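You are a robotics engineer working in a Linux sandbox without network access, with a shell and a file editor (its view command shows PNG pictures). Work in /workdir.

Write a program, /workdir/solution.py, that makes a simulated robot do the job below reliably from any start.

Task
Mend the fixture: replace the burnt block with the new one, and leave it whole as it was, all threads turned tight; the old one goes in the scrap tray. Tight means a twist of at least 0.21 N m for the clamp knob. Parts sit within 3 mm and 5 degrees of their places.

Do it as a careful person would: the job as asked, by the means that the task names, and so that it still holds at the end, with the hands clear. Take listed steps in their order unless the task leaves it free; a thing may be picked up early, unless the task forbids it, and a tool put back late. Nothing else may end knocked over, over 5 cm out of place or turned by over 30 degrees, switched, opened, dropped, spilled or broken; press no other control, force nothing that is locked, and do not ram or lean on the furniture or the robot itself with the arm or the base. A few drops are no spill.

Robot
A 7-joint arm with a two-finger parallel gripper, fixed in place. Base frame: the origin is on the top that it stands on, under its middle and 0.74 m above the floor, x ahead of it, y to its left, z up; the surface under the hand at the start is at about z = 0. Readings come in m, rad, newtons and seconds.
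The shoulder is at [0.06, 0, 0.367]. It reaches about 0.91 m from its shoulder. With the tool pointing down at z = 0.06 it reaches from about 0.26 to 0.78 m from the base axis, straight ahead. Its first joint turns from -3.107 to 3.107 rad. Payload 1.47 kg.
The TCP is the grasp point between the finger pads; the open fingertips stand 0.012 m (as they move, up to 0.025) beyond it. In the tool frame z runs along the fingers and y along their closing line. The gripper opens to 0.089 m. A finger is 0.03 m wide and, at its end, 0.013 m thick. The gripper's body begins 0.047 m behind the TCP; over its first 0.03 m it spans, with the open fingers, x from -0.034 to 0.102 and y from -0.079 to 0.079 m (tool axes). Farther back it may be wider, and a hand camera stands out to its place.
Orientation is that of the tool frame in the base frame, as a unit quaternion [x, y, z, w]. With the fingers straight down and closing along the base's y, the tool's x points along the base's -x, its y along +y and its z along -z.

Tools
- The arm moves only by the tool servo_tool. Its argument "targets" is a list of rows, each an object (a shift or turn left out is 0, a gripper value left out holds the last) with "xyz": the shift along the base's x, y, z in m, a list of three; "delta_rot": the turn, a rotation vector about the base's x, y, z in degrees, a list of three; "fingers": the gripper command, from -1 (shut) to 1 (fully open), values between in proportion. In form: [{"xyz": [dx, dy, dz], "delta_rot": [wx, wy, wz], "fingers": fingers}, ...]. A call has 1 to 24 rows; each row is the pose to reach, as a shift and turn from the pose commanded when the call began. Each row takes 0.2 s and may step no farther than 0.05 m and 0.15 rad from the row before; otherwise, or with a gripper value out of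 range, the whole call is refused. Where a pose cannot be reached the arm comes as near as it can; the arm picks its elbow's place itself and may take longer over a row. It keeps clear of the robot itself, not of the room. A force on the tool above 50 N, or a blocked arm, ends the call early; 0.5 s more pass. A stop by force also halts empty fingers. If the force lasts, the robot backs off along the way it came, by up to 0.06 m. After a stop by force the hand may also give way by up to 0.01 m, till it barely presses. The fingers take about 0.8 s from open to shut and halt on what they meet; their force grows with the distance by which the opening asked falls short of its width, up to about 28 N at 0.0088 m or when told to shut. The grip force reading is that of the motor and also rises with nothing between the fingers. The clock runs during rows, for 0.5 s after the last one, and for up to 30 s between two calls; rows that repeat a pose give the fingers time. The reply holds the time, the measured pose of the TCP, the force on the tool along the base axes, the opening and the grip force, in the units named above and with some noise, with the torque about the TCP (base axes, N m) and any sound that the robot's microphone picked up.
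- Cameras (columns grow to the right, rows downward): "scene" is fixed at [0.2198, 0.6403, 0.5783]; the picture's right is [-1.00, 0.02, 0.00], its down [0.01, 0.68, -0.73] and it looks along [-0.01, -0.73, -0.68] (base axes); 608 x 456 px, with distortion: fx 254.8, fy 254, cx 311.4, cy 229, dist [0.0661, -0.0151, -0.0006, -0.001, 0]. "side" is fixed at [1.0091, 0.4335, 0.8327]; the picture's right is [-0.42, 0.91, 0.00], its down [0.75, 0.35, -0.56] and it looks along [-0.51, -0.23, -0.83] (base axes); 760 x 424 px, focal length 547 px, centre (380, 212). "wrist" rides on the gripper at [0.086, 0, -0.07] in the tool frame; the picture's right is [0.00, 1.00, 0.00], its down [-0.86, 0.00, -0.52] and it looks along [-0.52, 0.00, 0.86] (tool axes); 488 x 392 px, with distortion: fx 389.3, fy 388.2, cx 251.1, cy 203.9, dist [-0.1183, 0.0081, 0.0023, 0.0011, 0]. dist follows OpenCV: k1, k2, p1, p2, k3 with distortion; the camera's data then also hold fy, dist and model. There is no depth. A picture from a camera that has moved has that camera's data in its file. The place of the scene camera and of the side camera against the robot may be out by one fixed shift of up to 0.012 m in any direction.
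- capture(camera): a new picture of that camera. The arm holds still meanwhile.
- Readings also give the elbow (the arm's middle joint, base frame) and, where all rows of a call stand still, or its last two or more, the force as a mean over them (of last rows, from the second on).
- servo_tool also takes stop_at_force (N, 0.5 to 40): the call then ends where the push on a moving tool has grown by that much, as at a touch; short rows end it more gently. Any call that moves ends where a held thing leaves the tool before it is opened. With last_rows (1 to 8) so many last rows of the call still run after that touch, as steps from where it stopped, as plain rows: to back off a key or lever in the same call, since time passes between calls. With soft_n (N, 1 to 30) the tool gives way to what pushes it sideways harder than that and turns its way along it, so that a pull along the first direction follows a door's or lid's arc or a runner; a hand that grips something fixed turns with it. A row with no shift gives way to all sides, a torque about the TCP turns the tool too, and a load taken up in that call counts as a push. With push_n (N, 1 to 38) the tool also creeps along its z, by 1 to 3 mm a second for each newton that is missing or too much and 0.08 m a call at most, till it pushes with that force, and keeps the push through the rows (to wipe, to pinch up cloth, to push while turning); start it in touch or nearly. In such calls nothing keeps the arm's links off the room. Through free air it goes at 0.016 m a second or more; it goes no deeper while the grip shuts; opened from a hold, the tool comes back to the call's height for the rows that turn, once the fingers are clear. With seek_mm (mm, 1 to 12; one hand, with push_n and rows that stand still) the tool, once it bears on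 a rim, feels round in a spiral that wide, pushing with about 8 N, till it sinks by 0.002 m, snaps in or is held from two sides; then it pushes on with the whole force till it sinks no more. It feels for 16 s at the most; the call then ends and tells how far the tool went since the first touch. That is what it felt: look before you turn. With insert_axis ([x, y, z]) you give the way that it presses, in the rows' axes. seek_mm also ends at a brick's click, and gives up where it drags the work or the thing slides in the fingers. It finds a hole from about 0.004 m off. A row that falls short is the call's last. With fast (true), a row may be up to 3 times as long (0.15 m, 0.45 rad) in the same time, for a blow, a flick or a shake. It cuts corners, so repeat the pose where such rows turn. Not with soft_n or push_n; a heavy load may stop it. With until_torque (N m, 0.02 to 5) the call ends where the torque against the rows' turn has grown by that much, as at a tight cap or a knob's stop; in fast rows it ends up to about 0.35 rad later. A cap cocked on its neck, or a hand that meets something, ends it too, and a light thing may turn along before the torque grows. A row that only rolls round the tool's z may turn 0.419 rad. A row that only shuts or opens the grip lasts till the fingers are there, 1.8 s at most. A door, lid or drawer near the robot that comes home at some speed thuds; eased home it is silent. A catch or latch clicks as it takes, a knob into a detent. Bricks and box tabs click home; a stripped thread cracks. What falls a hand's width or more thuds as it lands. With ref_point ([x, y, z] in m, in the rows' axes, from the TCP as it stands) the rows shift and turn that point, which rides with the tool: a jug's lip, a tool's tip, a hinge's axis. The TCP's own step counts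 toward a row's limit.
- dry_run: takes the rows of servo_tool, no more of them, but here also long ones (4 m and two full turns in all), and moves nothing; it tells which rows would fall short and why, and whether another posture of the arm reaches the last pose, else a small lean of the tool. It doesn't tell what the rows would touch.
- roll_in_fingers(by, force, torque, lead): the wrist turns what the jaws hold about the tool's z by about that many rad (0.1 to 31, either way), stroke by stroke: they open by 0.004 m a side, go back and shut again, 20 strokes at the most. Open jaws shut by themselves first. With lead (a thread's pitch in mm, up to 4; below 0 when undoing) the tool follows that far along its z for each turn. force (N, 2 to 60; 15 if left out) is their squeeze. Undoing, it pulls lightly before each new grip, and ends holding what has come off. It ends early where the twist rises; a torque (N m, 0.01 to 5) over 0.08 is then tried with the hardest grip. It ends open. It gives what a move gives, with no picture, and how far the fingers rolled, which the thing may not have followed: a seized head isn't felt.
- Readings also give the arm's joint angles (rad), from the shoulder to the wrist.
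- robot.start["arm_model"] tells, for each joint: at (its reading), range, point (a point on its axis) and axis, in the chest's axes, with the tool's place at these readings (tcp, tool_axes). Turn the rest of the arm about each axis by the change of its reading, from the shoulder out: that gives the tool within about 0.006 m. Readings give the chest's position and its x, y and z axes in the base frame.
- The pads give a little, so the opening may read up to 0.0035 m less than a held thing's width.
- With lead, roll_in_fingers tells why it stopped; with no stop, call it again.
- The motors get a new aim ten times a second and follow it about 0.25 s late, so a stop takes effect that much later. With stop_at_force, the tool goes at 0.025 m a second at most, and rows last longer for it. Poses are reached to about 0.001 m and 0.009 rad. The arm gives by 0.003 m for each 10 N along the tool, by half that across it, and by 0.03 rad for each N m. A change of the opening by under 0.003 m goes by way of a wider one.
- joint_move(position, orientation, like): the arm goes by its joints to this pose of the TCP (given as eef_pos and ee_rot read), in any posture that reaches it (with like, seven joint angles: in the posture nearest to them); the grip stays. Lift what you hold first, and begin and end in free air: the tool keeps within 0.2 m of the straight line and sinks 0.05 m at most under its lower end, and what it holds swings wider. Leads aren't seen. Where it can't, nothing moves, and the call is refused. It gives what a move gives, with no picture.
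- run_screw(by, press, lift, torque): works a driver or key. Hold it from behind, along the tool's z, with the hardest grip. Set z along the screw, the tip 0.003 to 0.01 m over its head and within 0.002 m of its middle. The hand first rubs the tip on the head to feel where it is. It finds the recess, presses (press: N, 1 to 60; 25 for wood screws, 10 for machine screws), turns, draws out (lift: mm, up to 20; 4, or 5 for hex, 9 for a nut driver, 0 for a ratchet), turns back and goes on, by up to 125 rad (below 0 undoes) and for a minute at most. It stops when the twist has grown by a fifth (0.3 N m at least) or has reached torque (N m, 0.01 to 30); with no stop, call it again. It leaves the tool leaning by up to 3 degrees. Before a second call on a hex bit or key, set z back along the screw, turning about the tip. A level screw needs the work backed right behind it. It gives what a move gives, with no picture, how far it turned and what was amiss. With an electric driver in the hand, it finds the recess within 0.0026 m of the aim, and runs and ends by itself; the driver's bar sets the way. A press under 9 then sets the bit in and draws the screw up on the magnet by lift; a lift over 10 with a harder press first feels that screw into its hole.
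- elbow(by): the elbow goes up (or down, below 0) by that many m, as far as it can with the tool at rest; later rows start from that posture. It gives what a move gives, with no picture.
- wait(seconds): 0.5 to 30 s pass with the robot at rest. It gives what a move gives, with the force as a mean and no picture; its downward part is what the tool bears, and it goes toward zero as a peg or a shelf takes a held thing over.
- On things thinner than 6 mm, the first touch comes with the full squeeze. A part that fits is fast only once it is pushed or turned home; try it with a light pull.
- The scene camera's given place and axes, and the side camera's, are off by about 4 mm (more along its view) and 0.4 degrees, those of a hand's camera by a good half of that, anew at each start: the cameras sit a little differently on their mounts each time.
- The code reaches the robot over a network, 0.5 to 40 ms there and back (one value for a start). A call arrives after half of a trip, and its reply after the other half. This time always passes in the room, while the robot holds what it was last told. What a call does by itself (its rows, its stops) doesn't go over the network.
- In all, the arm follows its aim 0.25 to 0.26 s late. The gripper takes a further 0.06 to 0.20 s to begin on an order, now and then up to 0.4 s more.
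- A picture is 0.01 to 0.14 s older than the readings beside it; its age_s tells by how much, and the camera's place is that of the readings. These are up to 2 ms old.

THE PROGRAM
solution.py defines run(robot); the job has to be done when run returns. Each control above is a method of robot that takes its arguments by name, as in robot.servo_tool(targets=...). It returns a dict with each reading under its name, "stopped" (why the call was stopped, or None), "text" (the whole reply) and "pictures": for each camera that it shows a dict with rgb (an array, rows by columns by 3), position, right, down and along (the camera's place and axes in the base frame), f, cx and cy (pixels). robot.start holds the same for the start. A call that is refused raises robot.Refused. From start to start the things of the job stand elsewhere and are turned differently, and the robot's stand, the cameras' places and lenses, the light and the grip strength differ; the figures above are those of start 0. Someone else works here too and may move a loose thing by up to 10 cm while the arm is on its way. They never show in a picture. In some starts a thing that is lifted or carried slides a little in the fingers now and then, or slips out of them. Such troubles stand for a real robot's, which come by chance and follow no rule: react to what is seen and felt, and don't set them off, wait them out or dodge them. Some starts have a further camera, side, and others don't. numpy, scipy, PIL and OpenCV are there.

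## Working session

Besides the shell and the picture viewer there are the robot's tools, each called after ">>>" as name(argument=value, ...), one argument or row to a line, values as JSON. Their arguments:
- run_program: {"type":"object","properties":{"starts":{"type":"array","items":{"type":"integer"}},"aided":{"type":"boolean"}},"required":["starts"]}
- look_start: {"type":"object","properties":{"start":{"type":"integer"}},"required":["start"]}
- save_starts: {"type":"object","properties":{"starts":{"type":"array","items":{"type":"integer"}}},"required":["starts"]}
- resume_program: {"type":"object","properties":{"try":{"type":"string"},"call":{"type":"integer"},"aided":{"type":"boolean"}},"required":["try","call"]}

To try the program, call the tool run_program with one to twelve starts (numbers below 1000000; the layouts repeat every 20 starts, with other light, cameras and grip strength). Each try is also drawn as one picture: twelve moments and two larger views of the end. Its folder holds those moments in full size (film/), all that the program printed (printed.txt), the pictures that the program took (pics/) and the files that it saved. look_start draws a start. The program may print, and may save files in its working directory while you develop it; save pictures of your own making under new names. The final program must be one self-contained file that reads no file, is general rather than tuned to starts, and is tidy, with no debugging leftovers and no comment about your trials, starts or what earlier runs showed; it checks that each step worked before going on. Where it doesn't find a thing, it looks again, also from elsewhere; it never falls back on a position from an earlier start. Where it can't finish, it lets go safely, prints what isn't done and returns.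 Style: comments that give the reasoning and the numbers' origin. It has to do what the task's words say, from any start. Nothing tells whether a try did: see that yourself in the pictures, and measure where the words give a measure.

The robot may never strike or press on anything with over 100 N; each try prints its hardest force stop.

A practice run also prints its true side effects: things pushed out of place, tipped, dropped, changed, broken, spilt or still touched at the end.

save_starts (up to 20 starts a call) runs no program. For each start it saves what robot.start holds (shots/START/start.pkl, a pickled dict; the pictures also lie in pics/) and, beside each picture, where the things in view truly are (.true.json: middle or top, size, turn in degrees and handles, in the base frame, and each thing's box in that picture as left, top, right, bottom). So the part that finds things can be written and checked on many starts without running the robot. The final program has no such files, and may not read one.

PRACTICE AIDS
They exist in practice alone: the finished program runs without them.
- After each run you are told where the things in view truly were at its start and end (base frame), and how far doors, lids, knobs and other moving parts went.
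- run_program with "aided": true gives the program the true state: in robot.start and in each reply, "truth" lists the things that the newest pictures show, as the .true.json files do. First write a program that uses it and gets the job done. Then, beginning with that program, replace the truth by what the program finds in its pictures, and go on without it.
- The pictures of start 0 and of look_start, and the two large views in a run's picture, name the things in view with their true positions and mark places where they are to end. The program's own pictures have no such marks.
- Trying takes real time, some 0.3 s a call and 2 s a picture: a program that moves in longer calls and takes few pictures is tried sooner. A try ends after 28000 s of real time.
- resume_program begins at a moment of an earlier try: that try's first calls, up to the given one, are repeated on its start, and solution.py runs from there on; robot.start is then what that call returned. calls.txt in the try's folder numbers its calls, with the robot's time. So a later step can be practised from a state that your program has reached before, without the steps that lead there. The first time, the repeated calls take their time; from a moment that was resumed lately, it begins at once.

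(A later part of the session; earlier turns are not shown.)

```bash
cd /workdir && cat dev/p2_robot.py
```

```text
# ---------------------------------------------------------------- the arm's build

class Trouble(Exception):
    """A step went wrong in a way that a new look and a new try may mend."""


class Stuck(Exception):
    """The job can't go on."""


# From the robot's data sheet and arm model.
SHOULDER = np.array([0.06, 0.0, 0.367])
UPPER_ARM, FOREARM = 0.2977, 0.3512
WRIST_BACK, WRIST_ASIDE = 0.247, 0.076      # the wrist's centre, from the TCP
REACH = 0.635           # shoulder to wrist; the stretched arm has 0.649
FOLDED = 0.16           # the same, with the elbow 0.1 rad from its end
NEAREST = 0.21          # the TCP from the shoulder's axis; only low down can leaning fingers get nearer
TWIST = 2.65            # the last joint ends at 3.05 rad
FULL_OPENING = 0.089
HIGH = 0.37             # TCP height at which the fingertips are 8 cm over the leaflet, the tallest thing
# The robot's own column and the overhanging plate of its stand, the latter as the side camera shows it.
STAND = [box(320, 355, 0, 100, y=42), box(150, 150, 0, 450, x=60)]
# A mast stands on that plate's rear left corner. The arm's middle needs this much room from the mast's:
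# 25 mm for the mast, 60 mm for a link, and 40 mm that the controller keeps between them.
MAST, MAST_ROOM = np.array([-0.112, 0.17]), 0.125
# The hand as balls (x, y, z, radius; mm, tool frame): body, camera, side box, wrist.
HAND = np.array([(0, 0, -85, 46), (0, 48, -72, 32), (0, -48, -72, 32), (45, 0, -80, 36), (78, 0, -85, 34),
                 (92, 0, -58, 16), (-35, 0, -95, 35), (0, 0, -140, 52), (0, 0, -195, 55), (0, 0, -247, 60)]) * MM
# The forearm as balls (from the wrist toward the elbow, to the arm's right, radius; mm): it is cranked.
FOREARM_BALLS = np.array([(0, -10, 62), (0, 60, 67), (45, 55, 62), (90, 45, 60), (160, 20, 65), (350, 55, 70)]) * MM


def bearing(point):
    return np.arctan2(point[1], point[0] - SHOULDER[0])


def radius(point):
    return norm(point[:2] - SHOULDER[:2])


def outward(point):
    return unit((point - SHOULDER) * (1, 1, 0))


def leaning_out(point, angle):
    """The turn that swings the fingers, at that point, away from the robot."""
    return pose(turn=angle * np.cross(outward(point), UP))


def wrist_centre(T):
    along, out = T[:3, 2], outward(T[:3, 3])
    return T[:3, 3] - WRIST_BACK * along - WRIST_ASIDE * unit(out - along * (out @ along))


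def elbow_above(wrist):
    """Where the elbow is when it is as high as it can be."""
    span = min(norm(wrist - SHOULDER), UPPER_ARM + FOREARM)
    way = unit(wrist - SHOULDER)
    ahead = (UPPER_ARM ** 2 - FOREARM ** 2 + span ** 2) / (2 * span)
    return SHOULDER + ahead * way + np.sqrt(max(UPPER_ARM ** 2 - ahead ** 2, 0)) * unit(UP - way * way[2])


def forearm_centres(T, elbow=None):
    wrist = wrist_centre(T)
    back = unit((elbow_above(wrist) if elbow is None else elbow) - wrist)
    return wrist + FOREARM_BALLS[:, :2] @ (back, unit(np.cross(back, T[:3, 2])))


def wrist_bend(T):
    """The tool's angle to the forearm's axis, in the arm's plane and across it.
    That axis dips 12.75 degrees more than the line from the elbow."""
    wrist = wrist_centre(T)
    out = outward(wrist)
    tool, forearm = (np.arctan2(-way[2], way @ out) for way in (T[:3, 2], wrist - elbow_above(wrist)))
    return tool - forearm - 12.75 * DEG, abs(np.arcsin(T[:3, 2] @ np.cross(UP, out)))


def mast_gap(T):
    return norm(np.linspace(elbow_above(wrist_centre(T)), T[:3, 3], 15)[:, :2] - MAST, axis=1).min() - MAST_ROOM


def stretch(T):
    return norm(wrist_centre(T) - SHOULDER)


def in_reach(T):
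    """T, moved toward the shoulder's axis or away from it as far as the arm needs."""
    while stretch(T) > REACH and radius(T[:3, 3]) > 2 * NEAREST:
        T = pose(-2 * MM * outward(T[:3, 3])) @ T
    while stretch(T) < FOLDED:
        T = pose(2 * MM * outward(T[:3, 3])) @ T
    return T


def lean_and_twist(T):
    """The tool's lean (a rotation vector, in axes that turn with the arm) and the last joint's angle."""
    local = (pose(turn=(0, 0, -bearing(T[:3, 3]))) @ T)[:3, :3]
    lean = unit(np.cross(-UP, local[:, 2])) * np.arccos(np.clip(-local[2, 2], -1, 1))
    return lean, wrapped(-heading(pose(turn=-lean)[:3, :3] @ local))


def tool_pose(point, twist, lean=(0, 0, 0)):
    """The inverse of lean_and_twist."""
    return level(*point[:2], bearing(point), point[2]) @ pose(turn=lean) @ pointing_down((0, 0, 0), np.pi - twist)


def backed_off(T, by):
    return T @ pose((0, 0, -by))


def straight(A, B, stride=0.03):
    """Poses from A to B (without A), close enough together to be rows of one move."""
    turn = turn_between(A, B)
    count = int(max(norm(B[:3, 3] - A[:3, 3]) / stride, norm(turn) / 0.12)) + 1
    return [nudged(A, np.r_[B[:3, 3] - A[:3, 3], turn] * (k + 1) / count) for k in range(count)]


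def arc(A, B, twist, height, bulge):
    """Poses from A to B: up to the height, round the shoulder's axis, and down.
    The twist runs on from the last joint's reading, so that it never meets its end."""
    def polar(T):
        return np.r_[bearing(T[:3, 3]), radius(T[:3, 3]), np.r_[lean_and_twist(T)]]

    start, end = polar(A), polar(B)
    start[-1] = twist + wrapped(start[-1] - twist)
    count = int(max(norm(B[:2, 3] - A[:2, 3]) / 0.02, abs(end[-1] - start[-1]) / 0.2, 2))
    straightens = wrist_bend(A)[0] * wrist_bend(B)[0] < 0      # with a sideways lean the wrist would flip there
    nearest = np.interp(height, (0.1, 0.3), (NEAREST, NEAREST + 0.06))      # higher up, the hand is beside the column
    corners = [A]
    for share in np.linspace(0, 1, count + 1):
        angle, far, *lean, twist = start + share * (end - start)
        if straightens:
            lean[0] = np.interp(share, (0, 0.3, 0.7, 1), (start[2], 0, 0, end[2]))
        far = max(far + bulge * np.sin(np.pi * share), nearest)
        point = np.array([SHOULDER[0] + far * np.cos(angle), far * np.sin(angle), height])
        corners.append(in_reach(tool_pose(point, twist, lean)))
    corners.append(B)
    return [T for a, b in zip(corners, corners[1:]) for T in straight(a, b)]


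def finger_points(opening):
    """Points on both fingers; at the tips so close together that no wall of the tray fits between."""
    tip, half = fingertip(opening) / MM, opening / 2 / MM
    finger = np.vstack([grid(np.linspace(-15, 15, 7), np.linspace(half, half + 13, 4), (tip,)),
                        grid((-15, 0, 15), (half, half + 13), (tip - 14,)),
                        grid((-16, 16), (half + 30,), (tip - 30, tip - 50))]) * MM
    return np.vstack([finger, finger * (1, -1, 1)])


class Arm:
    """The robot's controls, in terms of tool poses."""

    def __init__(self, robot):
        self.robot = robot
        self.note(robot.start)
        self.mount = inv(self.tool) @ camera_pose(robot.start['pictures']['wrist'])
        self.correction = np.eye(4)         # the true hand camera, in the frame of the stated one
        self.before = self.tool             # where the last move began
        self.grip = None                    # the held thing's pose in the tool frame

    def note(self, reply):
        self.reply = reply
        self.tool = pose(reply['eef_pos'], Rotation.from_quat(reply['ee_rot']).as_rotvec())
        self.opening = reply['width']
        self.joints = reply['joint angles']
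        self.twist = self.joints[-1]
        return reply['stopped']

    def do(self, control, **arguments):
        """Call a control; returns why it stopped, or None."""
        try:
            return self.note(getattr(self.robot, control)(**arguments))
        except self.robot.Refused as refusal:
            raise Trouble(f'{control} was refused: {refusal}')

    def view(self, picture):
        return View(picture, self.mount, self.correction, self.opening)

    def picture(self, camera):
        return self.robot.capture(camera=camera)['pictures'][camera]

    def follow(self, path, **options):
        """Run the poses as rows. They count from the measured pose, which makes up for any sag."""
        start = self.before = self.tool
        for first in range(0, len(path), 24):
            leg = path[first:first + 24]
            rows = [{'xyz': (T[:3, 3] - start[:3, 3]).tolist(), 'delta_rot': (turn_between(start, T) / DEG).tolist()}
                    for T in leg]
            stopped = self.do('servo_tool', targets=rows, **options)
            if stopped:
                return stopped
            start = leg[-1]
        return None

    def feel_to(self, goal, force):
        """A slow straight move that ends at a touch; says whether it did."""
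        return bool(self.follow(straight(self.tool, goal, 5 * MM), stop_at_force=force))

    def settle(self, goal, about=(0, 0, 0), force=6):
        """Bring a point of the tool frame to within 0.45 mm: a single move misses by up to 1 mm."""
        for _ in range(7):
            miss, askew = apply(goal, about) - apply(self.tool, about), norm(turn_between(self.tool, goal))
            if norm(miss[:2]) < 0.45 * MM and abs(miss[2]) < 0.8 * MM and askew < 0.6 * DEG:
                break
            if self.feel_to(goal, force):
                break

    def set_opening(self, opening):
        self.do('servo_tool', targets=[{'fingers': float(np.clip(2 * opening / FULL_OPENING - 1, -1, 1))}])

    def raise_elbow(self):
        """Clearances are reckoned with the elbow up; swung aside, it could meet the leaflet or a wall."""
        for allowed in (3 * MM, 15 * MM, 15 * MM):
            if self.elbow_droop() > allowed:
                self.do('elbow', by=float(self.elbow_droop() + 3 * MM))

    def elbow_droop(self):
        return elbow_above(wrist_centre(self.tool))[2] - self.reply['elbow'][2]

    def swing(self, T, like):
        """Go to T by the joints, in the posture nearest to these angles."""
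        orientation = Rotation.from_matrix(T[:3, :3]).as_quat().tolist()
        self.do('joint_move', position=T[:3, 3].tolist(), orientation=orientation, like=np.array(like).tolist())


# ---------------------------------------------------------------- the bench

class Thing:
    def __init__(self, name, shape, T=None):
        self.name, self.shape, self.pose = name, shape, T
        self.cramped = []       # places (xy) where it could be had only with a makeshift grip
        self.shaky = False      # whether it has slid in the fingers, or could not be made out there
        self.misses = 0         # how often it has not gone into its seat
        self.doubted = {}       # for each check, whether it held things up last time

    def in_doubt(self, check, passed):
        """A failed check calls for a fresh start. If it then fails again, the picture is at fault (the hand's
        shade dulls colours and edges), and the work goes on by feel."""
        self.doubted[check] = not passed and not self.doubted.get(check)
        return self.doubted[check]


PLAY = 10 * MM          # between each open finger and the thing
LEAST_PLAY = 3 * MM     # the same in a tight corner: a thing's place is known to about 1 mm, and so is the hand's
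MAP_CELL = 5 * MM


def map_index(xy):
    cells = np.clip(((xy - BENCH_CORNER) / MAP_CELL).round(), 0, (BENCH_SIZE / MAP_CELL).astype(int) - 1)
    return tuple(np.moveaxis(cells.astype(int), -1, 0))


class Bench:
    """What stands where, and how the hand gets about among it."""

    def __init__(self, robot):
        self.arm = Arm(robot)
        self.cameras = [name for name in robot.start['pictures'] if name != 'wrist']
        self.overviews = [View(robot.start['pictures'][name]) for name in self.cameras]
        self.overviews.append(self.arm.view(robot.start['pictures']['wrist']))
        self.outline = bench_outline(self.overviews)
        self.airspace = None                # the outline, opened toward the side where there is no wall
        self.frame = None                   # the pose of the fixture's base
        self.leaflet = Thing('leaflet', LEAFLET)
        self.tray = Thing('scrap tray', TRAY)
        self.knob = Thing('knob', KNOB)
        self.plate = Thing('guide plate', PLATE)
        self.burnt = Thing('burnt block', BURNT)
        self.sound = Thing('sound block', BLOCK)
        self.new = Thing('new block', BLOCK)
        self.parts = [self.knob, self.plate, self.burnt, self.sound, self.new]
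        self.things = self.parts + [self.tray, self.leaflet]
        self.held = None
        self.free = np.zeros(bench_cells(MAP_CELL).shape[:2], bool)     # where bare mat was seen
        self.failed = []                    # tool poses that led to trouble

    # -- room

    def solids(self, things):
        """(solid, pose) of the fixture's base and of those things that lie at a known place."""
        placed = [(solid, thing.pose) for thing in things if thing.pose is not None and thing is not self.held
                  for solid in thing.shape.walls]
        return placed + [(solid, self.frame) for solid in FRAME if self.frame is not None]

    def clearance(self, poses, opening=None, empty=False):
        """Over these tool poses: the least gap at the fingers and the load, and that at the hand and forearm."""
        fine = finger_points(self.arm.opening if opening is None else opening)
        if self.held and not empty:
            fine = np.vstack([fine, apply(self.arm.grip, self.held.shape.points)])
        centres = np.array([np.vstack([apply(T, fine), apply(T, HAND[:, :3]), forearm_centres(T)]) for T in poses])
        distance = centres[..., 2].copy()
        for solid, T in self.solids(self.things):
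            distance = np.minimum(distance, solid.distance(apply(inv(T), centres)))
        hand = np.s_[:, :-len(FOREARM_BALLS)]       # the arm itself keeps its links off its stand
        for solid in STAND:
            distance[hand] = np.minimum(distance[hand], solid.distance(centres[hand]))
        room = distance[:, len(fine):] - np.r_[HAND[:, 3], FOREARM_BALLS[:, 2]]
        return distance[:, :len(fine)].min(), min(room.min(), *map(mast_gap, poses))

    def overhang(self, T):
        """How far the hand stands out over the bench's outline."""
        return (self.outline.distance(apply(T, HAND[:, :3])) + HAND[:, 3]).max()

    def wall_gap(self, T):
        """How far the forearm is from where a wall may stand. Unlike the hand, it has no sense of touch."""
        if self.airspace is None:
            return np.inf
        return -(self.airspace.distance(forearm_centres(T)) + FOREARM_BALLS[:, 2]).max()

    def effort(self, T, opening=None, gap=0.8 * MM, empty=False):
        """What speaks against a tool pose; infinite where it can't be taken."""
        lean, twist = lean_and_twist(T)
        if not FOLDED < stretch(T) < REACH or abs(twist) > TWIST or (radius(T[:3, 3]) < NEAREST and T[2, 3] > 0.1):
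            return np.inf
        fine, room = self.clearance([T], opening, empty)
        if fine < gap or room < 0:
            return np.inf
        tried = sum(1.5 * (1 - apart / 0.08) for F in self.failed       # what failed will fail close by, too
< truncated lines 321-402 >
...lf.clearance(way[-1:])), default=[]))

    def rise(self):
        """Up to where nothing is in the way. Close to its column the arm first goes outward; close to
        the mast it can't rise far, so there it also goes ahead, once the fingers are higher than the leaflet."""
        arm = self.arm
        point = arm.tool[:3, 3]
        if radius(point) < 0.28 and point[2] < 0.25:
            way_out = straight(arm.tool, pose((0.3 - radius(point)) * outward(point) + 0.04 * UP) @ arm.tool)
            if min(self.clearance(way_out)) > 0:
                arm.follow(way_out)
        lack = max(HIGH - arm.tool[2, 3], 0)
        goals = [in_reach(pose((ahead, 0, lack)) @ arm.tool) for ahead in np.arange(0, 0.3, 0.02)]
        goal = next((T for T in goals if mast_gap(T) > 0), goals[0])
        if goal is not goals[0]:
            arm.follow(straight(arm.tool, raised(arm.tool, max(lack - 0.07, 0))))
        arm.follow(straight(arm.tool, goal))
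        self.check_load()

    def unwind(self, limit):
        """Joints 5 and 7, or 1 and 3, can get wound against each other till one has no travel left.
        Straight moves don't undo that; a move by the joints, high over the bench, does."""
        arm = self.arm
        twist = np.clip(lean_and_twist(arm.tool)[1], -2, 2)
        if abs(arm.joints[4]) > max(limit, 2) or abs(arm.twist) > 3:
            self.rise()
            for lean in (0, 30, 50):        # the straighter the wrist ends, the less the tool strays on the way
                with contextlib.suppress(Trouble):
                    if arm.tool[2, 3] > HIGH - 0.1 and (abs(arm.joints[4]) > 2 or abs(arm.twist) > 3):
                        goal = in_reach(tool_pose(arm.tool[:3, 3], twist, (0, -lean * DEG, 0)))
                        arm.swing(goal, [*arm.joints[:4], 0, 1 - lean * DEG, twist])
            self.check_load()
        if abs(arm.joints[2]) > limit or abs(arm.joints[0]) > 2.9:
            self.travel(tool_pose(self.over_bench(0.41), twist))     # the upper arm is plumb there: nothing else moves
            arm.swing(arm.tool, [bearing(arm.tool[:3, 3]), 0, 0, *arm.joints[3:]])

    def check_load(self):
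        """Notice an empty hand, and note that the thing is to be sought below it."""
        if self.held and (self.arm.opening < 8 * MM or self.arm.reply['grasp_force'] < 2):
            self.lose()

    def lose(self):
        thing, self.held = self.held, None
        T = self.arm.tool @ self.arm.grip
        back = (self.arm.before - self.arm.tool)[:2, 3]         # the arm runs on some 6 cm before it stops
        thing.pose = thing.shape.resting(level(0, 0, heading(T)), T[:2, 3] + unit(back) * min(norm(back), 0.06))
        raise Trouble(f'the {thing.name} has slipped out of the fingers')

    # -- looking

    def look(self, at=None):
        """A picture of the hand camera; whatever else is known to be there may hide edges of the thing looked at."""
        view = self.arm.view(self.arm.picture('wrist'))
        if self.held and self.held is not at:
            view.cover(self.held.shape.solids, view.tool @ self.arm.grip)
        if not self.held:
            self.free |= bench_map([view], 'mat', 0, MAP_CELL)
            self.free &= ~bench_map([view], 'orange', 0.01, MAP_CELL) & ~bench_map([view], 'red', 0.01, MAP_CELL)
        if at and at is not self.held:
            view.screens += self.solids([thing for thing in self.things if thing is not at])
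        return view

    def viewpoint(self, point, distance, unlike=()):
        """Go where the point shows just above the fingers (24 degrees off the tool's axis, from the camera),
        that far beyond the TCP; and from another side than in the given views."""
        camera = self.arm.mount[:3, 3]

        def aimed(twist, lean, far):
            beside = camera[0] - (far - camera[2]) * np.tan(24 * DEG)
            return tool_pose(point, twist, (0, -lean * DEG, 0)) @ pose((-beside, 0, -far))

        def effort(T):
            alike = sum(norm(turn_between(view.tool, T)) < 70 * DEG for view in unlike)
            return self.effort(T, gap=15 * MM) + 5 * norm(T[:3, 3] - point) + alike

        leans = (0, 12, 25, 40) if radius(point) > 0.3 else (0, 12, -15, -30)       # degrees outward
        best = min((aimed(twist, lean, distance + farther) for lean in leans for farther in (0, 0.05, 0.15)
                    for twist in [self.arm.twist, *np.arange(-150, 151, 30) * DEG]), key=effort)
        if effort(best) == np.inf:
            raise Trouble(f'there is no room to look at {point.round(3)}')
        self.travel(best)

    def lookalikes(self, thing, view):
        """The pixels of other things that have this one's colour, and of the leaflet, which pictures every part."""
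        others = {'orange': [self.burnt, self.sound, self.new], 'black': [self.burnt]}
        mask = np.zeros_like(view.open)
        for other in others.get(thing.shape.colours[0][0], []) + [self.leaflet]:
            if other is not thing and other is not self.held and other.pose is not None:
                mask |= view.silhouette(other.shape.solids, other.pose, grow=2)
        return mask

    def recognise(self, thing, views, guess):
        """The likeness and pose of the best match in the pictures, starting from the guess."""
        shape = thing.shape

        def fitted(T):
            T = fit_at_rest(shape, views, T)
            taken = any(other.pose is not None and norm(other.pose[:3, 3] - T[:3, 3]) < 8 * MM
                        for other in self.parts if other is not thing and other.shape.solids is shape.solids)
            borne = -6 < shape.lowest(T) / MM < STUD_TOP + 15        # neither sunk nor afloat, as far as one view tells
            buried = BASE.distance(apply(inv(self.frame) @ T, shape.middle)) < 0       # there few edges would be sought
            score = likeness(shape, views, T) if borne and not taken and not buried else 0
            score *= 0.6 if wrong_face(shape, views, T) else 1
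            return score, T

        def plausible(match):
            """Things mostly stand upright, on something, and as they were left. What shows few edges
            fits easily: a block's underside, or a thing that is mostly outside the picture."""
            score, T = match
            upright = (0.05 if shape is PLATE and abs(T[2, 2]) > 0.9 else 0.2) * (tilt(T) < 30 * DEG)
            as_left = (thing.pose is not None and norm((T - thing.pose)[:3, 3]) < 5 * MM
                       and T[:3, 2] @ thing.pose[:3, 2] > np.cos(8 * DEG))
            shown = views[-1].inside(views[-1].pixels(apply(T, shape.points)), 0).mean()
            return score * min(shown / 0.6, 1) * (1 + upright + 0.1 * (abs(shape.off_floor(T)) < MM) + 0.15 * as_left)

        matches = [fitted(guess)]
        if matches[0][0] < SURE:
            for blob, point in blobs(views[-1], shape, self.lookalikes(thing, views[-1])):
                covers = [fit_blob(shape, views[-1], blob, point, rest, any_height=True) for rest in shape.rests]
                matches += [fitted(T) for overlap, T in covers if overlap > 0.5]
            if shape is PLATE:
                matches += [fitted(T @ face) for T in propped_plates(views[-1], apply(guess, shape.middle))
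                            for face in (np.eye(4), shape.upended)]
        score, T = max(matches, key=plausible)
        if 0.2 < score < SURE:          # it may lean on something
            matches += [fitted(nudged(T, np.r_[0, 0, 0, sign * 17 * DEG * T[:3, axis]], shape.middle))
                        for axis in range(3) if abs(T[2, axis]) < 0.8 for sign in (1, -1)]
        score, T = max(matches, key=plausible)
        if shape.marks.size and (tilt(T) > 45 * DEG or 0.2 < score < SURE):
            matches.append(fitted(T @ shape.upended))
        score, T = max(matches, key=plausible)
        swapped = thing.pose is not None and T[:3, 0] @ thing.pose[:3, 0] < 0      # both ends look alike: keep them
        return score, T @ level(0, 0, np.pi * swapped)

    def over_bench(self, far):
        """The point high over the bench, that far from the shoulder's axis, that is farthest from its edges."""
        points = [apply(level(SHOULDER[0], 0, angle), (far, 0, HIGH)) for angle in np.arange(-110, 111, 5) * DEG]
        return min(points, key=self.outline.distance)

    def sweep(self):
        """Look over the whole bench from high up; yields the new views from each place."""
        self.rise()
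        for far in (0.45, 0.37, 0.62):      # any nearer, the elbow would stand out behind the robot
            views = self.ring_of_views(self.over_bench(far), HIGH)
            yield views + [View(self.arm.picture(name)) for name in self.cameras]

    def guesses(self, thing):
        """Where to seek a thing: where it was, then round there from higher up, then everywhere."""
        def seen_in(views):
            return sightings(thing.shape, views, lambda view: self.lookalikes(thing, view))[:3]

        if thing.pose is not None:
            yield thing.pose
            self.viewpoint(thing.pose[:3, 3], 0.3)
            yield from seen_in([self.look()])
        for views in self.sweep():
            yield from seen_in(views)

    def locate(self, thing):
        """Find the thing and measure it from close by; returns the views that show it.
        One view tells its height poorly, so unless it plainly lies flat on a floor, two are taken."""
        shape = thing.shape
        distance = 0.17 if thing is self.tray else 0.13 if thing is self.plate else 0.10
        if self.arm.opening < 0.05:         # shut fingers would hide it
            self.arm.set_opening(0.06)
        for T in self.guesses(thing):
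            views = []
            for _ in range(3):
                aim = apply(T, shape.middle)
                try:
                    self.viewpoint(aim, distance, unlike=views[-1:])
                except Trouble:         # the next viewpoint will be another one
                    continue
                views = views[-1:] + [self.look(thing)]
                score, T = self.recognise(thing, views[-1:], T)
                if score < FAINT:
                    break
                centred = norm(apply(T, shape.middle) - aim) < 30 * MM
                flat = tilt(T) < 1 * DEG and (shape.is_round or abs(shape.off_floor(T)) < 0.5 * MM)
                if score >= SURE and centred and flat:
                    thing.pose = T
                    return views[-1:]
                if len(views) == 2:
                    score, both = self.recognise(thing, views, T)
                    if score >= LIKELY:
                        thing.pose = both
                        return views
        raise Stuck(f'the {thing.name} is nowhere to be seen')

    def survey(self):
        """Find everything before anything is taken apart."""
        self.arm.set_opening(FULL_OPENING)
        self.rise()
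        self.arm.raise_elbow()
        self.unwind(0.7)
        for views in itertools.chain([self.overviews], self.sweep()):
            score, T = max((find_fixture(view) for view in views), key=lambda match: match[0])
            if score > 0.6 and self.survey_from(T):
                break
        else:
            raise Stuck('the fixture is nowhere to be seen')
        self.inspect()
        for thing in (self.tray, self.new):
            found = sightings(thing.shape, self.overviews, lambda view: view.silhouette(FIXTURE.solids, self.frame, 6))
            thing.pose = found[0] if found else None
            if thing.pose is None:
                self.locate(thing)

    def ring_of_views(self, centre, height, aside=0.0):
        """Four views, a quarter turn apart. aside (m) shifts them toward the camera's side, and to the
        left and right in turn: without that, a roll of the camera would pass for a turn of the thing."""
        views = []
        for k, twist in enumerate(np.array([-135, -45, 45, 135]) * DEG * (1 if self.arm.twist < 0 else -1)):
            T = in_reach(tool_pose(np.r_[centre[:2], height], twist) @ pose((aside, aside * (-1) ** k, 0)))
            while min(self.clearance([T])) < 15 * MM and T[2, 3] < HIGH:
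                T = in_reach(raised(T, 0.02))
            self.travel(T)
            views.append(self.look())
        return views

    def survey_from(self, guess):
        """Look all round from above the supposed fixture; says whether it is the fixture."""
        views = self.ring_of_views(guess[:3, 3], HIGH)
        score, T = max((find_fixture(view) for view in views[:2]), key=lambda match: match[0])
        found = score > 0.6 and self.calibrate(views, T)
        self.overviews = self.overviews + views
        self.outline = bench_outline(self.overviews)
        if found:
            self.leaflet.pose = fit_pose(LEAFLET, views, find_leaflet(self.overviews, self.frame)[1], LYING_FLAT)
            corners, front = self.outline.corners, -self.leaflet.pose[:3, 1]    # it faces where people stand
            self.airspace = Solid(np.vstack([corners, corners + front]) / MM)
        return found

    def seat(self, height, x=0):
        return self.frame @ pose((x * MM, 0, height * MM))

    def calibrate(self, views, guess):
        """Measure the fixture and the camera's mount; says whether that worked. Everything else hangs on it, so a
        fit must match most edges (a true one has 0.8 or more), and leave the camera within 3 spreads of its aim."""
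        for view in views:
            view.screens += [(solid, raised(guess, KNOB_SEAT * MM)) for solid in KNOB.solids]
        T, correction = fit_mount(views, guess)
        if agreement(FIXTURE, views, T) < 0.65 or norm(turn_between(np.eye(4), correction)) > 3 * MOUNT_ERROR[-1]:
            for view in views:
                view.pose = view.given @ self.arm.correction
            return False
        self.frame, self.arm.correction = T, correction
        self.plate.pose, self.knob.pose = self.seat(PLATE_SEAT), self.seat(KNOB_SEAT)
        return True

    def inspect(self):
        """Measure the fixture finely from close by, and see which of its blocks is burnt."""
        views = self.ring_of_views(self.frame[:3, 3], 0.17, 0.035)
        if not self.calibrate(views, self.frame):
            raise Trouble('the fixture could not be measured')
        orange = {x: self.orange_in_window(views, x) for x in (-POCKET_X, POCKET_X)}
        self.pocket = min(orange, key=orange.get)
        if orange[self.pocket] > 0.3 or orange[-self.pocket] < 0.5:
            raise Trouble('it is not plain which block is burnt')
        self.burnt.pose, self.sound.pose = self.seat(POCKET_FLOOR, self.pocket), self.seat(POCKET_FLOOR, -self.pocket)

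    def orange_in_window(self, views, x):
        points = apply(self.seat(POCKET_FLOOR + 20, x), grid(np.linspace(-9, 9, 5), (-3, 0, 3), (0,)) * MM)
        seen, orange = np.hstack([np.array(view.sample('orange', points)) & view.shows(points) for view in views])
        return orange.sum() / max(seen.sum(), 1)
```

```bash
cd /workdir && sed -n 318,405p dev/p2_robot.py; diff dev_bak_10/p2_robot.py dev/p2_robot.py
```

```text
        if fine < gap or room < 0:
            return np.inf
        tried = sum(1.5 * (1 - apart / 0.08) for F in self.failed       # what failed will fail close by, too
                    if (apart := norm(T[:3, 3] - F[:3, 3])) < 0.08 and norm(turn_between(T, F)) < 20 * DEG)
        # A sideways lean uses up travel of the last joint; with the wrist nearly straight, it may flip it over.
        bend, sideways = wrist_bend(T)
        flips = sideways > max(8 * DEG, 3 * bend) or bend < 0 and norm(lean) > 15 * DEG
        by_wall = np.clip(3 - self.wall_gap(T) / (20 * MM), 0, 6)       # on its way the elbow may stray by 6 cm
        return (0.1 * abs(twist - self.arm.twist) + max(abs(twist) + 1.2 * sideways - 2, 0) + norm(lean) + 1.5 * flips
                + max(1 - room / (30 * MM), 0) + max(self.overhang(T) / 0.1, 0) + by_wall + tried)

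    def ways_to(self, goal):
        """Paths to the goal, the lowest first: what slips from low down stays upright and near."""
        arm = self.arm
        if norm(goal[:3, 3] - arm.tool[:3, 3]) < 0.12 and norm(turn_between(arm.tool, goal)) < 15 * DEG:
            yield straight(arm.tool, goal)
        lowest = max(arm.tool[2, 3], goal[2, 3])
        heights = [lowest + by for by in (0, 0.02, 0.04, 0.07, 0.12, 0.2) if lowest + by < HIGH] + [max(HIGH, lowest)]
        bulges = {bulge: abs(bulge) / 2 for bulge in (0, -0.03, -0.06, 0.06, -0.14, 0.14)}
        if self.held:                   # keep it 10 cm in from the bench's edge
            for bulge in bulges:
                way = np.array(arc(arm.tool, goal, arm.twist, lowest, bulge))[:, :3, 3]
                bulges[bulge] += max(self.outline.distance(way).max() + 0.1, 0)
        for height, bulge in sorted(itertools.product(heights, bulges), key=lambda way: way[0] + bulges[way[1]]):
            yield arc(arm.tool, goal, arm.twist, height, bulge)

    def clear_way(self, goal):
        """The first path that is as clear as its ends; failing that, the clearest, if any will do. However tight
        the ends are, the fingers and the load keep 10 mm in between: else the stud could pass between two rows."""
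        ends = [self.arm.tool, goal]
        wanted = np.minimum(self.clearance(ends), 15 * MM) - 1.5 * MM
        path, best = None, -np.inf
        for way in self.ways_to(goal):
            gaps = self.clearance(way)
            between = [T for T in way if all(norm((T - end)[:2, 3]) > 10 * MM or norm(turn_between(end, T)) > 10 * DEG
                                             for end in ends)]
            spare = min(*(gaps - wanted), self.clearance(between)[0] - 10 * MM if between else 0)
            if min(gaps) >= min(*wanted, 5 * MM) and spare > best + 0.5 * MM:
                path, best = way, spare
                if spare > -0.5 * MM:
                    break
        return path

    def travel(self, goal):
        arm = self.arm
        path = self.clear_way(goal)
        stopped = self.go_along(path + [goal]) if path else 'no way there is clear'     # a last row to come to rest
        self.check_load()
        if stopped or norm(arm.tool[:3, 3] - goal[:3, 3]) > 6 * MM or norm(turn_between(arm.tool, goal)) > 3 * DEG:
            self.failed.append(goal)
            if not path:
                self.step_out()
            raise Trouble(f'the hand did not get to {goal[:3, 3].round(3)}: {stopped or "it fell short"}')
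        arm.raise_elbow()
        if arm.elbow_droop() > 25 * MM and self.forearm_room() < 30 * MM:
            self.failed += [goal] * 3
            raise Trouble('the elbow will not go up, and the forearm has too little room')

    def forearm_room(self):
        centres = forearm_centres(self.arm.tool, self.arm.reply['elbow'])
        return min(((solid.distance(apply(inv(T), centres)) - FOREARM_BALLS[:, 2]).min()
                    for solid, T in self.solids(self.things)), default=np.inf)

    def go_along(self, path):
        """The hand feels its way with a load that may not be where it is thought to be;
        and near the mat's edge, 2 cm beyond the outline, where a wall may stand."""
        arm = self.arm
        shaky = bool(self.held and self.held.shaky)
        for wary, leg in itertools.groupby(path, lambda T: shaky or max(self.overhang(T), -self.wall_gap(T)) > 15 * MM):
            stopped = arm.follow(list(leg), **({'stop_at_force': 10} if wary else {}))
            if stopped:
                self.check_load()
                arm.feel_to(straight(arm.tool, arm.before, 0.02)[0], 15)
                arm.raise_elbow()
                return stopped
        return None

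    def step_out(self):
        """Hemmed in, the hand goes a few centimetres to where it has most room."""
        arm = self.arm
        least = min(*self.clearance([arm.tool]), 5 * MM) - 1.5 * MM
        ways = [straight(arm.tool, in_reach(pose(step) @ arm.tool), 0.01)
                for step in grid((-40, 0, 40), (-40, 0, 40), (15,)) * MM]
        ways = [way for way in ways if min(self.clearance(way)) > least]
        self.go_along(max(ways, key=lambda way: sum(self.clearance(way[-1:])), default=[]))

    def rise(self):
        """Up to where nothing is in the way. Close to its column the arm first goes outward; close to
32c32
< FOREARM_BALLS = np.array([(0, -10, 62), (0, 60, 67), (45, 55, 62), (90, 45, 60), (160, 20, 65)]) * MM
---
> FOREARM_BALLS = np.array([(0, -10, 62), (0, 60, 67), (45, 55, 62), (90, 45, 60), (160, 20, 65), (350, 55, 70)]) * MM
245a246
> LEAST_PLAY = 3 * MM     # the same in a tight corner: a thing's place is known to about 1 mm, and so is the hand's
262a264
>         self.airspace = None                # the outline, opened toward the side where there is no wall
303a306,311
>     def wall_gap(self, T):
>         """How far the forearm is from where a wall may stand. Unlike the hand, it has no sense of touch."""
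>         if self.airspace is None:
>             return np.inf
>         return -(self.airspace.distance(forearm_centres(T)) + FOREARM_BALLS[:, 2]).max()
> 
316a325
>         by_wall = np.clip(3 - self.wall_gap(T) / (20 * MM), 0, 6)       # on its way the elbow may stray by 6 cm
318c327
<                 + max(1 - room / (30 * MM), 0) + max(self.overhang(T) / 0.1, 0) + tried)
---
>                 + max(1 - room / (30 * MM), 0) + max(self.overhang(T) / 0.1, 0) + by_wall + tried)
377c386
<         for wary, leg in itertools.groupby(path, lambda T: shaky or self.overhang(T) > 15 * MM):
---
>         for wary, leg in itertools.groupby(path, lambda T: shaky or max(self.overhang(T), -self.wall_gap(T)) > 15 * MM):
381a391
>                 arm.raise_elbow()
416c426
<         if abs(arm.joints[4]) > max(limit, 2):
---
>         if abs(arm.joints[4]) > max(limit, 2) or abs(arm.twist) > 3:
420c430
<                     if arm.tool[2, 3] > HIGH - 0.1 and abs(arm.joints[4]) > 2:
---
>                     if arm.tool[2, 3] > HIGH - 0.1 and (abs(arm.joints[4]) > 2 or abs(arm.twist) > 3):
424c434
<         if abs(arm.joints[2]) > limit:
---
>         if abs(arm.joints[2]) > limit or abs(arm.joints[0]) > 2.9:
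492c502,503
<             score = likeness(shape, views, T) if borne and not taken else 0
---
>             buried = BASE.distance(apply(inv(self.frame) @ T, shape.middle)) < 0       # there few edges would be sought
>             score = likeness(shape, views, T) if borne and not taken and not buried else 0
497,498c508,509
<             """Things mostly stand upright, and on something. What shows few edges fits easily:
<             a block's underside, or a thing that is mostly outside the picture."""
---
>             """Things mostly stand upright, on something, and as they were left. What shows few edges
>             fits easily: a block's underside, or a thing that is mostly outside the picture."""
500a512,513
>             as_left = (thing.pose is not None and norm((T - thing.pose)[:3, 3]) < 5 * MM
>                        and T[:3, 2] @ thing.pose[:3, 2] > np.cos(8 * DEG))
502c515
<             return score * min(shown / 0.6, 1) * (1 + upright + 0.1 * (abs(shape.off_floor(T)) < MM))
---
>             return score * min(shown / 0.6, 1) * (1 + upright + 0.1 * (abs(shape.off_floor(T)) < MM) + 0.15 * as_left)
531c544
<         for far in (0.45, 0.32, 0.62):
---
>         for far in (0.45, 0.37, 0.62):      # any nearer, the elbow would stand out behind the robot
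560,561c573,574
<                 except Trouble:
<                     break
---
>                 except Trouble:         # the next viewpoint will be another one
>                     continue
617a631,632
>             corners, front = self.outline.corners, -self.leaflet.pose[:3, 1]    # it faces where people stand
>             self.airspace = Solid(np.vstack([corners, corners + front]) / MM)
```

```bash
cd /workdir && sed -n 270,470p dev/p3_job.py
```

```text
        def tool_at(xy, yaw, lean):
            T = leaning_out(np.r_[xy, 0], lean) @ level(0, 0, yaw) @ setting_down(shape, arm.grip)[0] @ arm.grip
            return raised(shape.resting(T, xy), in_tray * TRAY_FLOOR * MM) @ inv(arm.grip)

        def effort(spot):
            return self.effort(raised(tool_at(*spot), 3 * MM), arm.opening + 2 * PLAY, gap=0)

        least, best = np.inf, None
        for *spot, cost in sorted(spots, key=lambda spot: spot[-1]):
            if cost < least and (cost := cost + effort(spot)) < least and (cost := cost + sequel(*spot[:2])) < least:
                least, best = cost, spot
        if best is None:
            raise Trouble(f'there is no room to set the {self.held.name} down')
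        self.travel(in_reach(raised(tool_at(*best), 15 * MM + in_tray * TRAY.size[2])))
        above, view = arm.tool, self.look(self.held)
        sure = self.measure_grip(view)
        if in_tray and view.share('mat', apply(self.tray.pose, TRAY_FACE)) > 0.1:
            print('the scrap tray is no longer where it was')
            return self.park()          # to look for it with an empty hand
        tool = tool_at(*best)
        if norm(turn_between(above, tool)) > 8 * DEG and effort(best) > least + 0.5:
            raise Trouble(f'the {self.held.name} has turned in the fingers')
        arm.feel_to(raised(tool, above[2, 3] - tool[2, 3]), 6)
        arm.feel_to(raised(tool, -8 * MM), 4)
        self.check_load()
        if sure and arm.tool[2, 3] - tool[2, 3] > 8 * MM:       # the flattest thing on the bench is 10 mm high
            self.failed.append(raised(tool, 3 * MM))
            arm.feel_to(above, 15)
            raise Trouble(f'something lies where the {self.held.name} was to go')
        self.let_go()

    def park(self):
        """Set the load down on bare mat: near by, in easy reach, and with up to 5 cm of room round it."""
        arm, shape = self.arm, self.held.shape
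        cells = np.insert(bench_cells(MAP_CELL), 2, 2 * MM, axis=2)
        room = (cv2.distanceTransform(self.free.astype(np.uint8), cv2.DIST_L2, 5) - 0.5) * MAP_CELL
        for solid, T in self.solids(self.things) + [(solid, np.eye(4)) for solid in STAND]:
            room[self.free] = np.minimum(room[self.free], solid.distance(apply(inv(T), cells[self.free])))
        # If it will still lie toppled, the next grip has to lean: that needs mid reach, and the arm's plane.
        tool, quarters = setting_down(shape, arm.grip)
        toppled = quarters > 0
        some = np.s_[::5, ::5] if toppled else np.s_[::3, ::3]      # those places take longer to weigh
        places = cells[some][room[some] > 25 * MM][:, :2]
        far, way = norm(places - SHOULDER[:2], axis=1), unit(places - SHOULDER[:2])
        easy = (0.38, 0.48) if toppled else (0.32, 0.58)
        costs = 3 * norm(places - arm.tool[:2, 3], axis=1) + (10 + 10 * toppled) * np.abs(far - np.clip(far, *easy))
        costs += sum(2 * (norm(places - xy, axis=1) < 0.06) for xy in self.held.cramped)

        def fingertips(width):
            aside = width / 2 + PLAY + 13 * MM
            return grid((-15 * MM, 15 * MM), (-aside, aside), (fingertip(width),))

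        # The fingers need room both to let it go, and to come for it again with the proper grip.
        fingers = apply(inv(arm.grip), fingertips(arm.opening))
        if not toppled and not shape.is_round:
            fingers = np.vstack([fingers, apply(proper_grip(shape), fingertips(shape.size[1]))])

        def room_round(points):
            return room[map_index(places[:, None] + points[:, :2])].min(1)

        spots = []
        for turn in np.arange(-180, 180, 15) * DEG:
            yaw = heading(arm.tool) + np.pi + turn
            T = shape.resting(level(0, 0, yaw) @ tool @ arm.grip, np.zeros(2))
            askew = 1.5 * toppled * np.abs(way @ (np.sin(yaw), -np.cos(yaw)))
            left = np.minimum(room_round(apply(T, shape.points)), room_round(apply(T, fingers)) + 10 * MM)
            spots += [(xy, yaw, 0, cost + 0.2 * abs(turn) - 25 * min(gap, 0.05))
                      for xy, cost, gap in zip(places, costs + askew, left) if gap > 14 * MM and cost < 3 + 2 * toppled]
        self.set_down(spots, sequel=self.retaking_effort(tool, quarters))

    def retaking_effort(self, tool, quarters):
        """For a load that is set down with this tool orientation: a measure of how hard it is to take up again
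        from a spot; with the proper grip, or if it is left toppled, with one that rights it."""
        shape = self.held.shape
        lying = shape.resting(tool @ self.arm.grip, np.zeros(2))
        if quarters:
            grips = [(T, width) for T, width, _ in distinct(makeshift_grips(shape, lying))
                     if setting_down(shape, inv(T) @ lying, 3 * DEG)[1] < quarters]
        else:
            grips = [(proper_grip(shape, heading(lying) + yaw), shape.size[1])
                     for yaw in np.arange(0, 360, 90 if shape.is_round else 180) * DEG]

        def effort(xy, yaw):
            least = min((self.grip_effort(level(*xy, yaw) @ T, width) for T, width in grips), default=0)
            # If someone moves it by 10 cm, the arm may have to come 6 cm nearer to the mast.
            by_mast = max(1 - mast_gap(pointing_down((*xy, 0.05), 0)) / 0.06, 0)
            return np.clip(least - 1, 0, 4) + 2 * by_mast       # a righting grip's lean alone costs about 1

        return effort

    def scrap(self):
        """Lay the load on the floor of the scrap tray. Leaning outward, the fingers reach farther;
        leaning inward, they reach up to the robot's stand."""
        tray = self.tray.pose
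        spots = [(apply(tray, offset)[:2], heading(tray) + k * np.pi / 2, lean, 20 * norm(offset) + abs(lean))
                 for offset in grid((-24, -12, 0, 12, 24), (-14, 0, 14), (0,)) * MM for k in range(4)
                 for lean in np.array([0, 6, 12, 18, 25, -6, -12, -18, -25]) * DEG]
        self.set_down(spots, in_tray=True)

    def fit(self, seats, stages):
        """Lower the load into the best of its seats. stages: the heights (mm) of its foot at which it engages."""
        arm, shape = self.arm, self.held.shape
        clear = (stages[0] + 12) * MM - seats[0][2, 3]

        def effort(k):
            if np.arccos(-np.clip(arm.grip[2, 2], -1, 1)) > 12 * DEG:
                return np.inf
            return seat_cost(shape, k) + self.effort(raised(seats[k] @ inv(arm.grip), clear))

        k = min(range(len(seats)), key=effort)
        crosswise = abs(arm.opening - shape.size[1]) < 3.5 * MM and (shape.is_round or abs(arm.grip[1, 1]) > 0.9)
        if effort(k) == np.inf or not crosswise:
            return self.park()          # to take it again with a better grip
        self.travel(raised(seats[k] @ inv(arm.grip), clear))
        above = arm.tool
        if self.held.in_doubt('in the fingers', self.measure_grip(self.look(self.held))) or effort(k) == np.inf:
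            return self.park()
        seated = seats[k] @ inv(arm.grip)
        tips = apply(seated, finger_points(arm.opening))[:, 2].min() - seats[k][2, 3]
        if tips < shape.tips - 4 * MM:
            return self.park()

        def short():
            self.check_load()
            return arm.tool[2, 3] - seated[2, 3]

        for stage in stages:
            goal = raised(seated, (stage + 2.5) * MM - seats[k][2, 3])
            if arm.feel_to(goal, 5):
                break
            arm.settle(goal, about=arm.grip[:3, 3])
        arm.feel_to(raised(seated, -3 * MM), 5)
        if short() > 2 * MM:
            arm.do('servo_tool', targets=[{}] * 2, push_n=8, seek_mm=3)
        # A part that is a little askew in the fingers meets the floor early, and drops home when it is let go.
        if short() < 0.65 * (stages[-1] * MM - seats[k][2, 3]):
            return self.let_go()
        thing = self.held
        thing.misses += 1
        arm.feel_to(above, 15)
        self.check_load()
        if thing.misses % 2 == 0:       # this grip has failed twice
            self.park()
        raise Trouble(f'the {thing.name} did not go in')


# ---------------------------------------------------------------- the job

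TIGHTEN_TO = 0.36       # N m; the task asks for 0.21, and a mean of eight readings is good to 0.04


class Job(Hands):

    def persist(self, step, tries=12):
        """Repeat a step till it says that it is done."""
        for _ in range(tries):
            try:
                if step():
                    return
            except Trouble as trouble:
                print(f'{trouble}; trying again')
        raise Stuck('it kept going wrong')

    def bring(self, thing, is_there, put, seats=()):
        """Move a thing till a fresh look shows it where it belongs."""
        def step():
            self.unwind(2.9 if self.held else 2)        # the joints end at 3.05 rad; a load goes high only if it must
            if not self.held:
                views = self.locate(thing)
                if is_there(thing.pose):
                    return True
                if thing is self.knob and self.on_thread(thing.pose):
                    self.unscrew()
                else:
                    self.unwind(1.4)        # a leaning grip can take the other 1.6 rad
                    self.pick(thing, views, seats)
            if self.held:
                put()
            return False

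        self.persist(step, 16)

    def put_aside(self, thing):
        self.bring(thing, lambda T: self.distance_to_others(thing, T) > 8 * MM, self.park)

    def in_tray(self, T):
        """Looks at the tray afresh; that is done now, as a load is never to be carried high."""
        self.locate(self.tray)
        offset = apply(inv(self.tray.pose) @ T, BURNT.corners)
        return (np.abs(offset[:, :2]) < TRAY.size[:2] / 2 + 2 * MM).all() and offset[:, 2].min() < 10 * MM

    @staticmethod
    def sits_at(T, seat):
        """Well within the task's 3 mm and 5 degrees; the blocks and the plate look alike when turned end for end."""
        return (norm(T[:2, 3] - seat[:2, 3]) < 2.5 * MM and abs(T[2, 3] - seat[2, 3]) < 2 * MM
                and tilt(T) < 3 * DEG and abs(wrapped(heading(T) - heading(seat), np.pi)) < 4.5 * DEG)

    def on_thread(self, T):
        on_axis = norm(T[:2, 3] - self.frame[:2, 3]) < 3.5 * MM and tilt(T) < 10 * DEG
        return on_axis and T[2, 3] < (THREAD_START + 2.5) * MM
```

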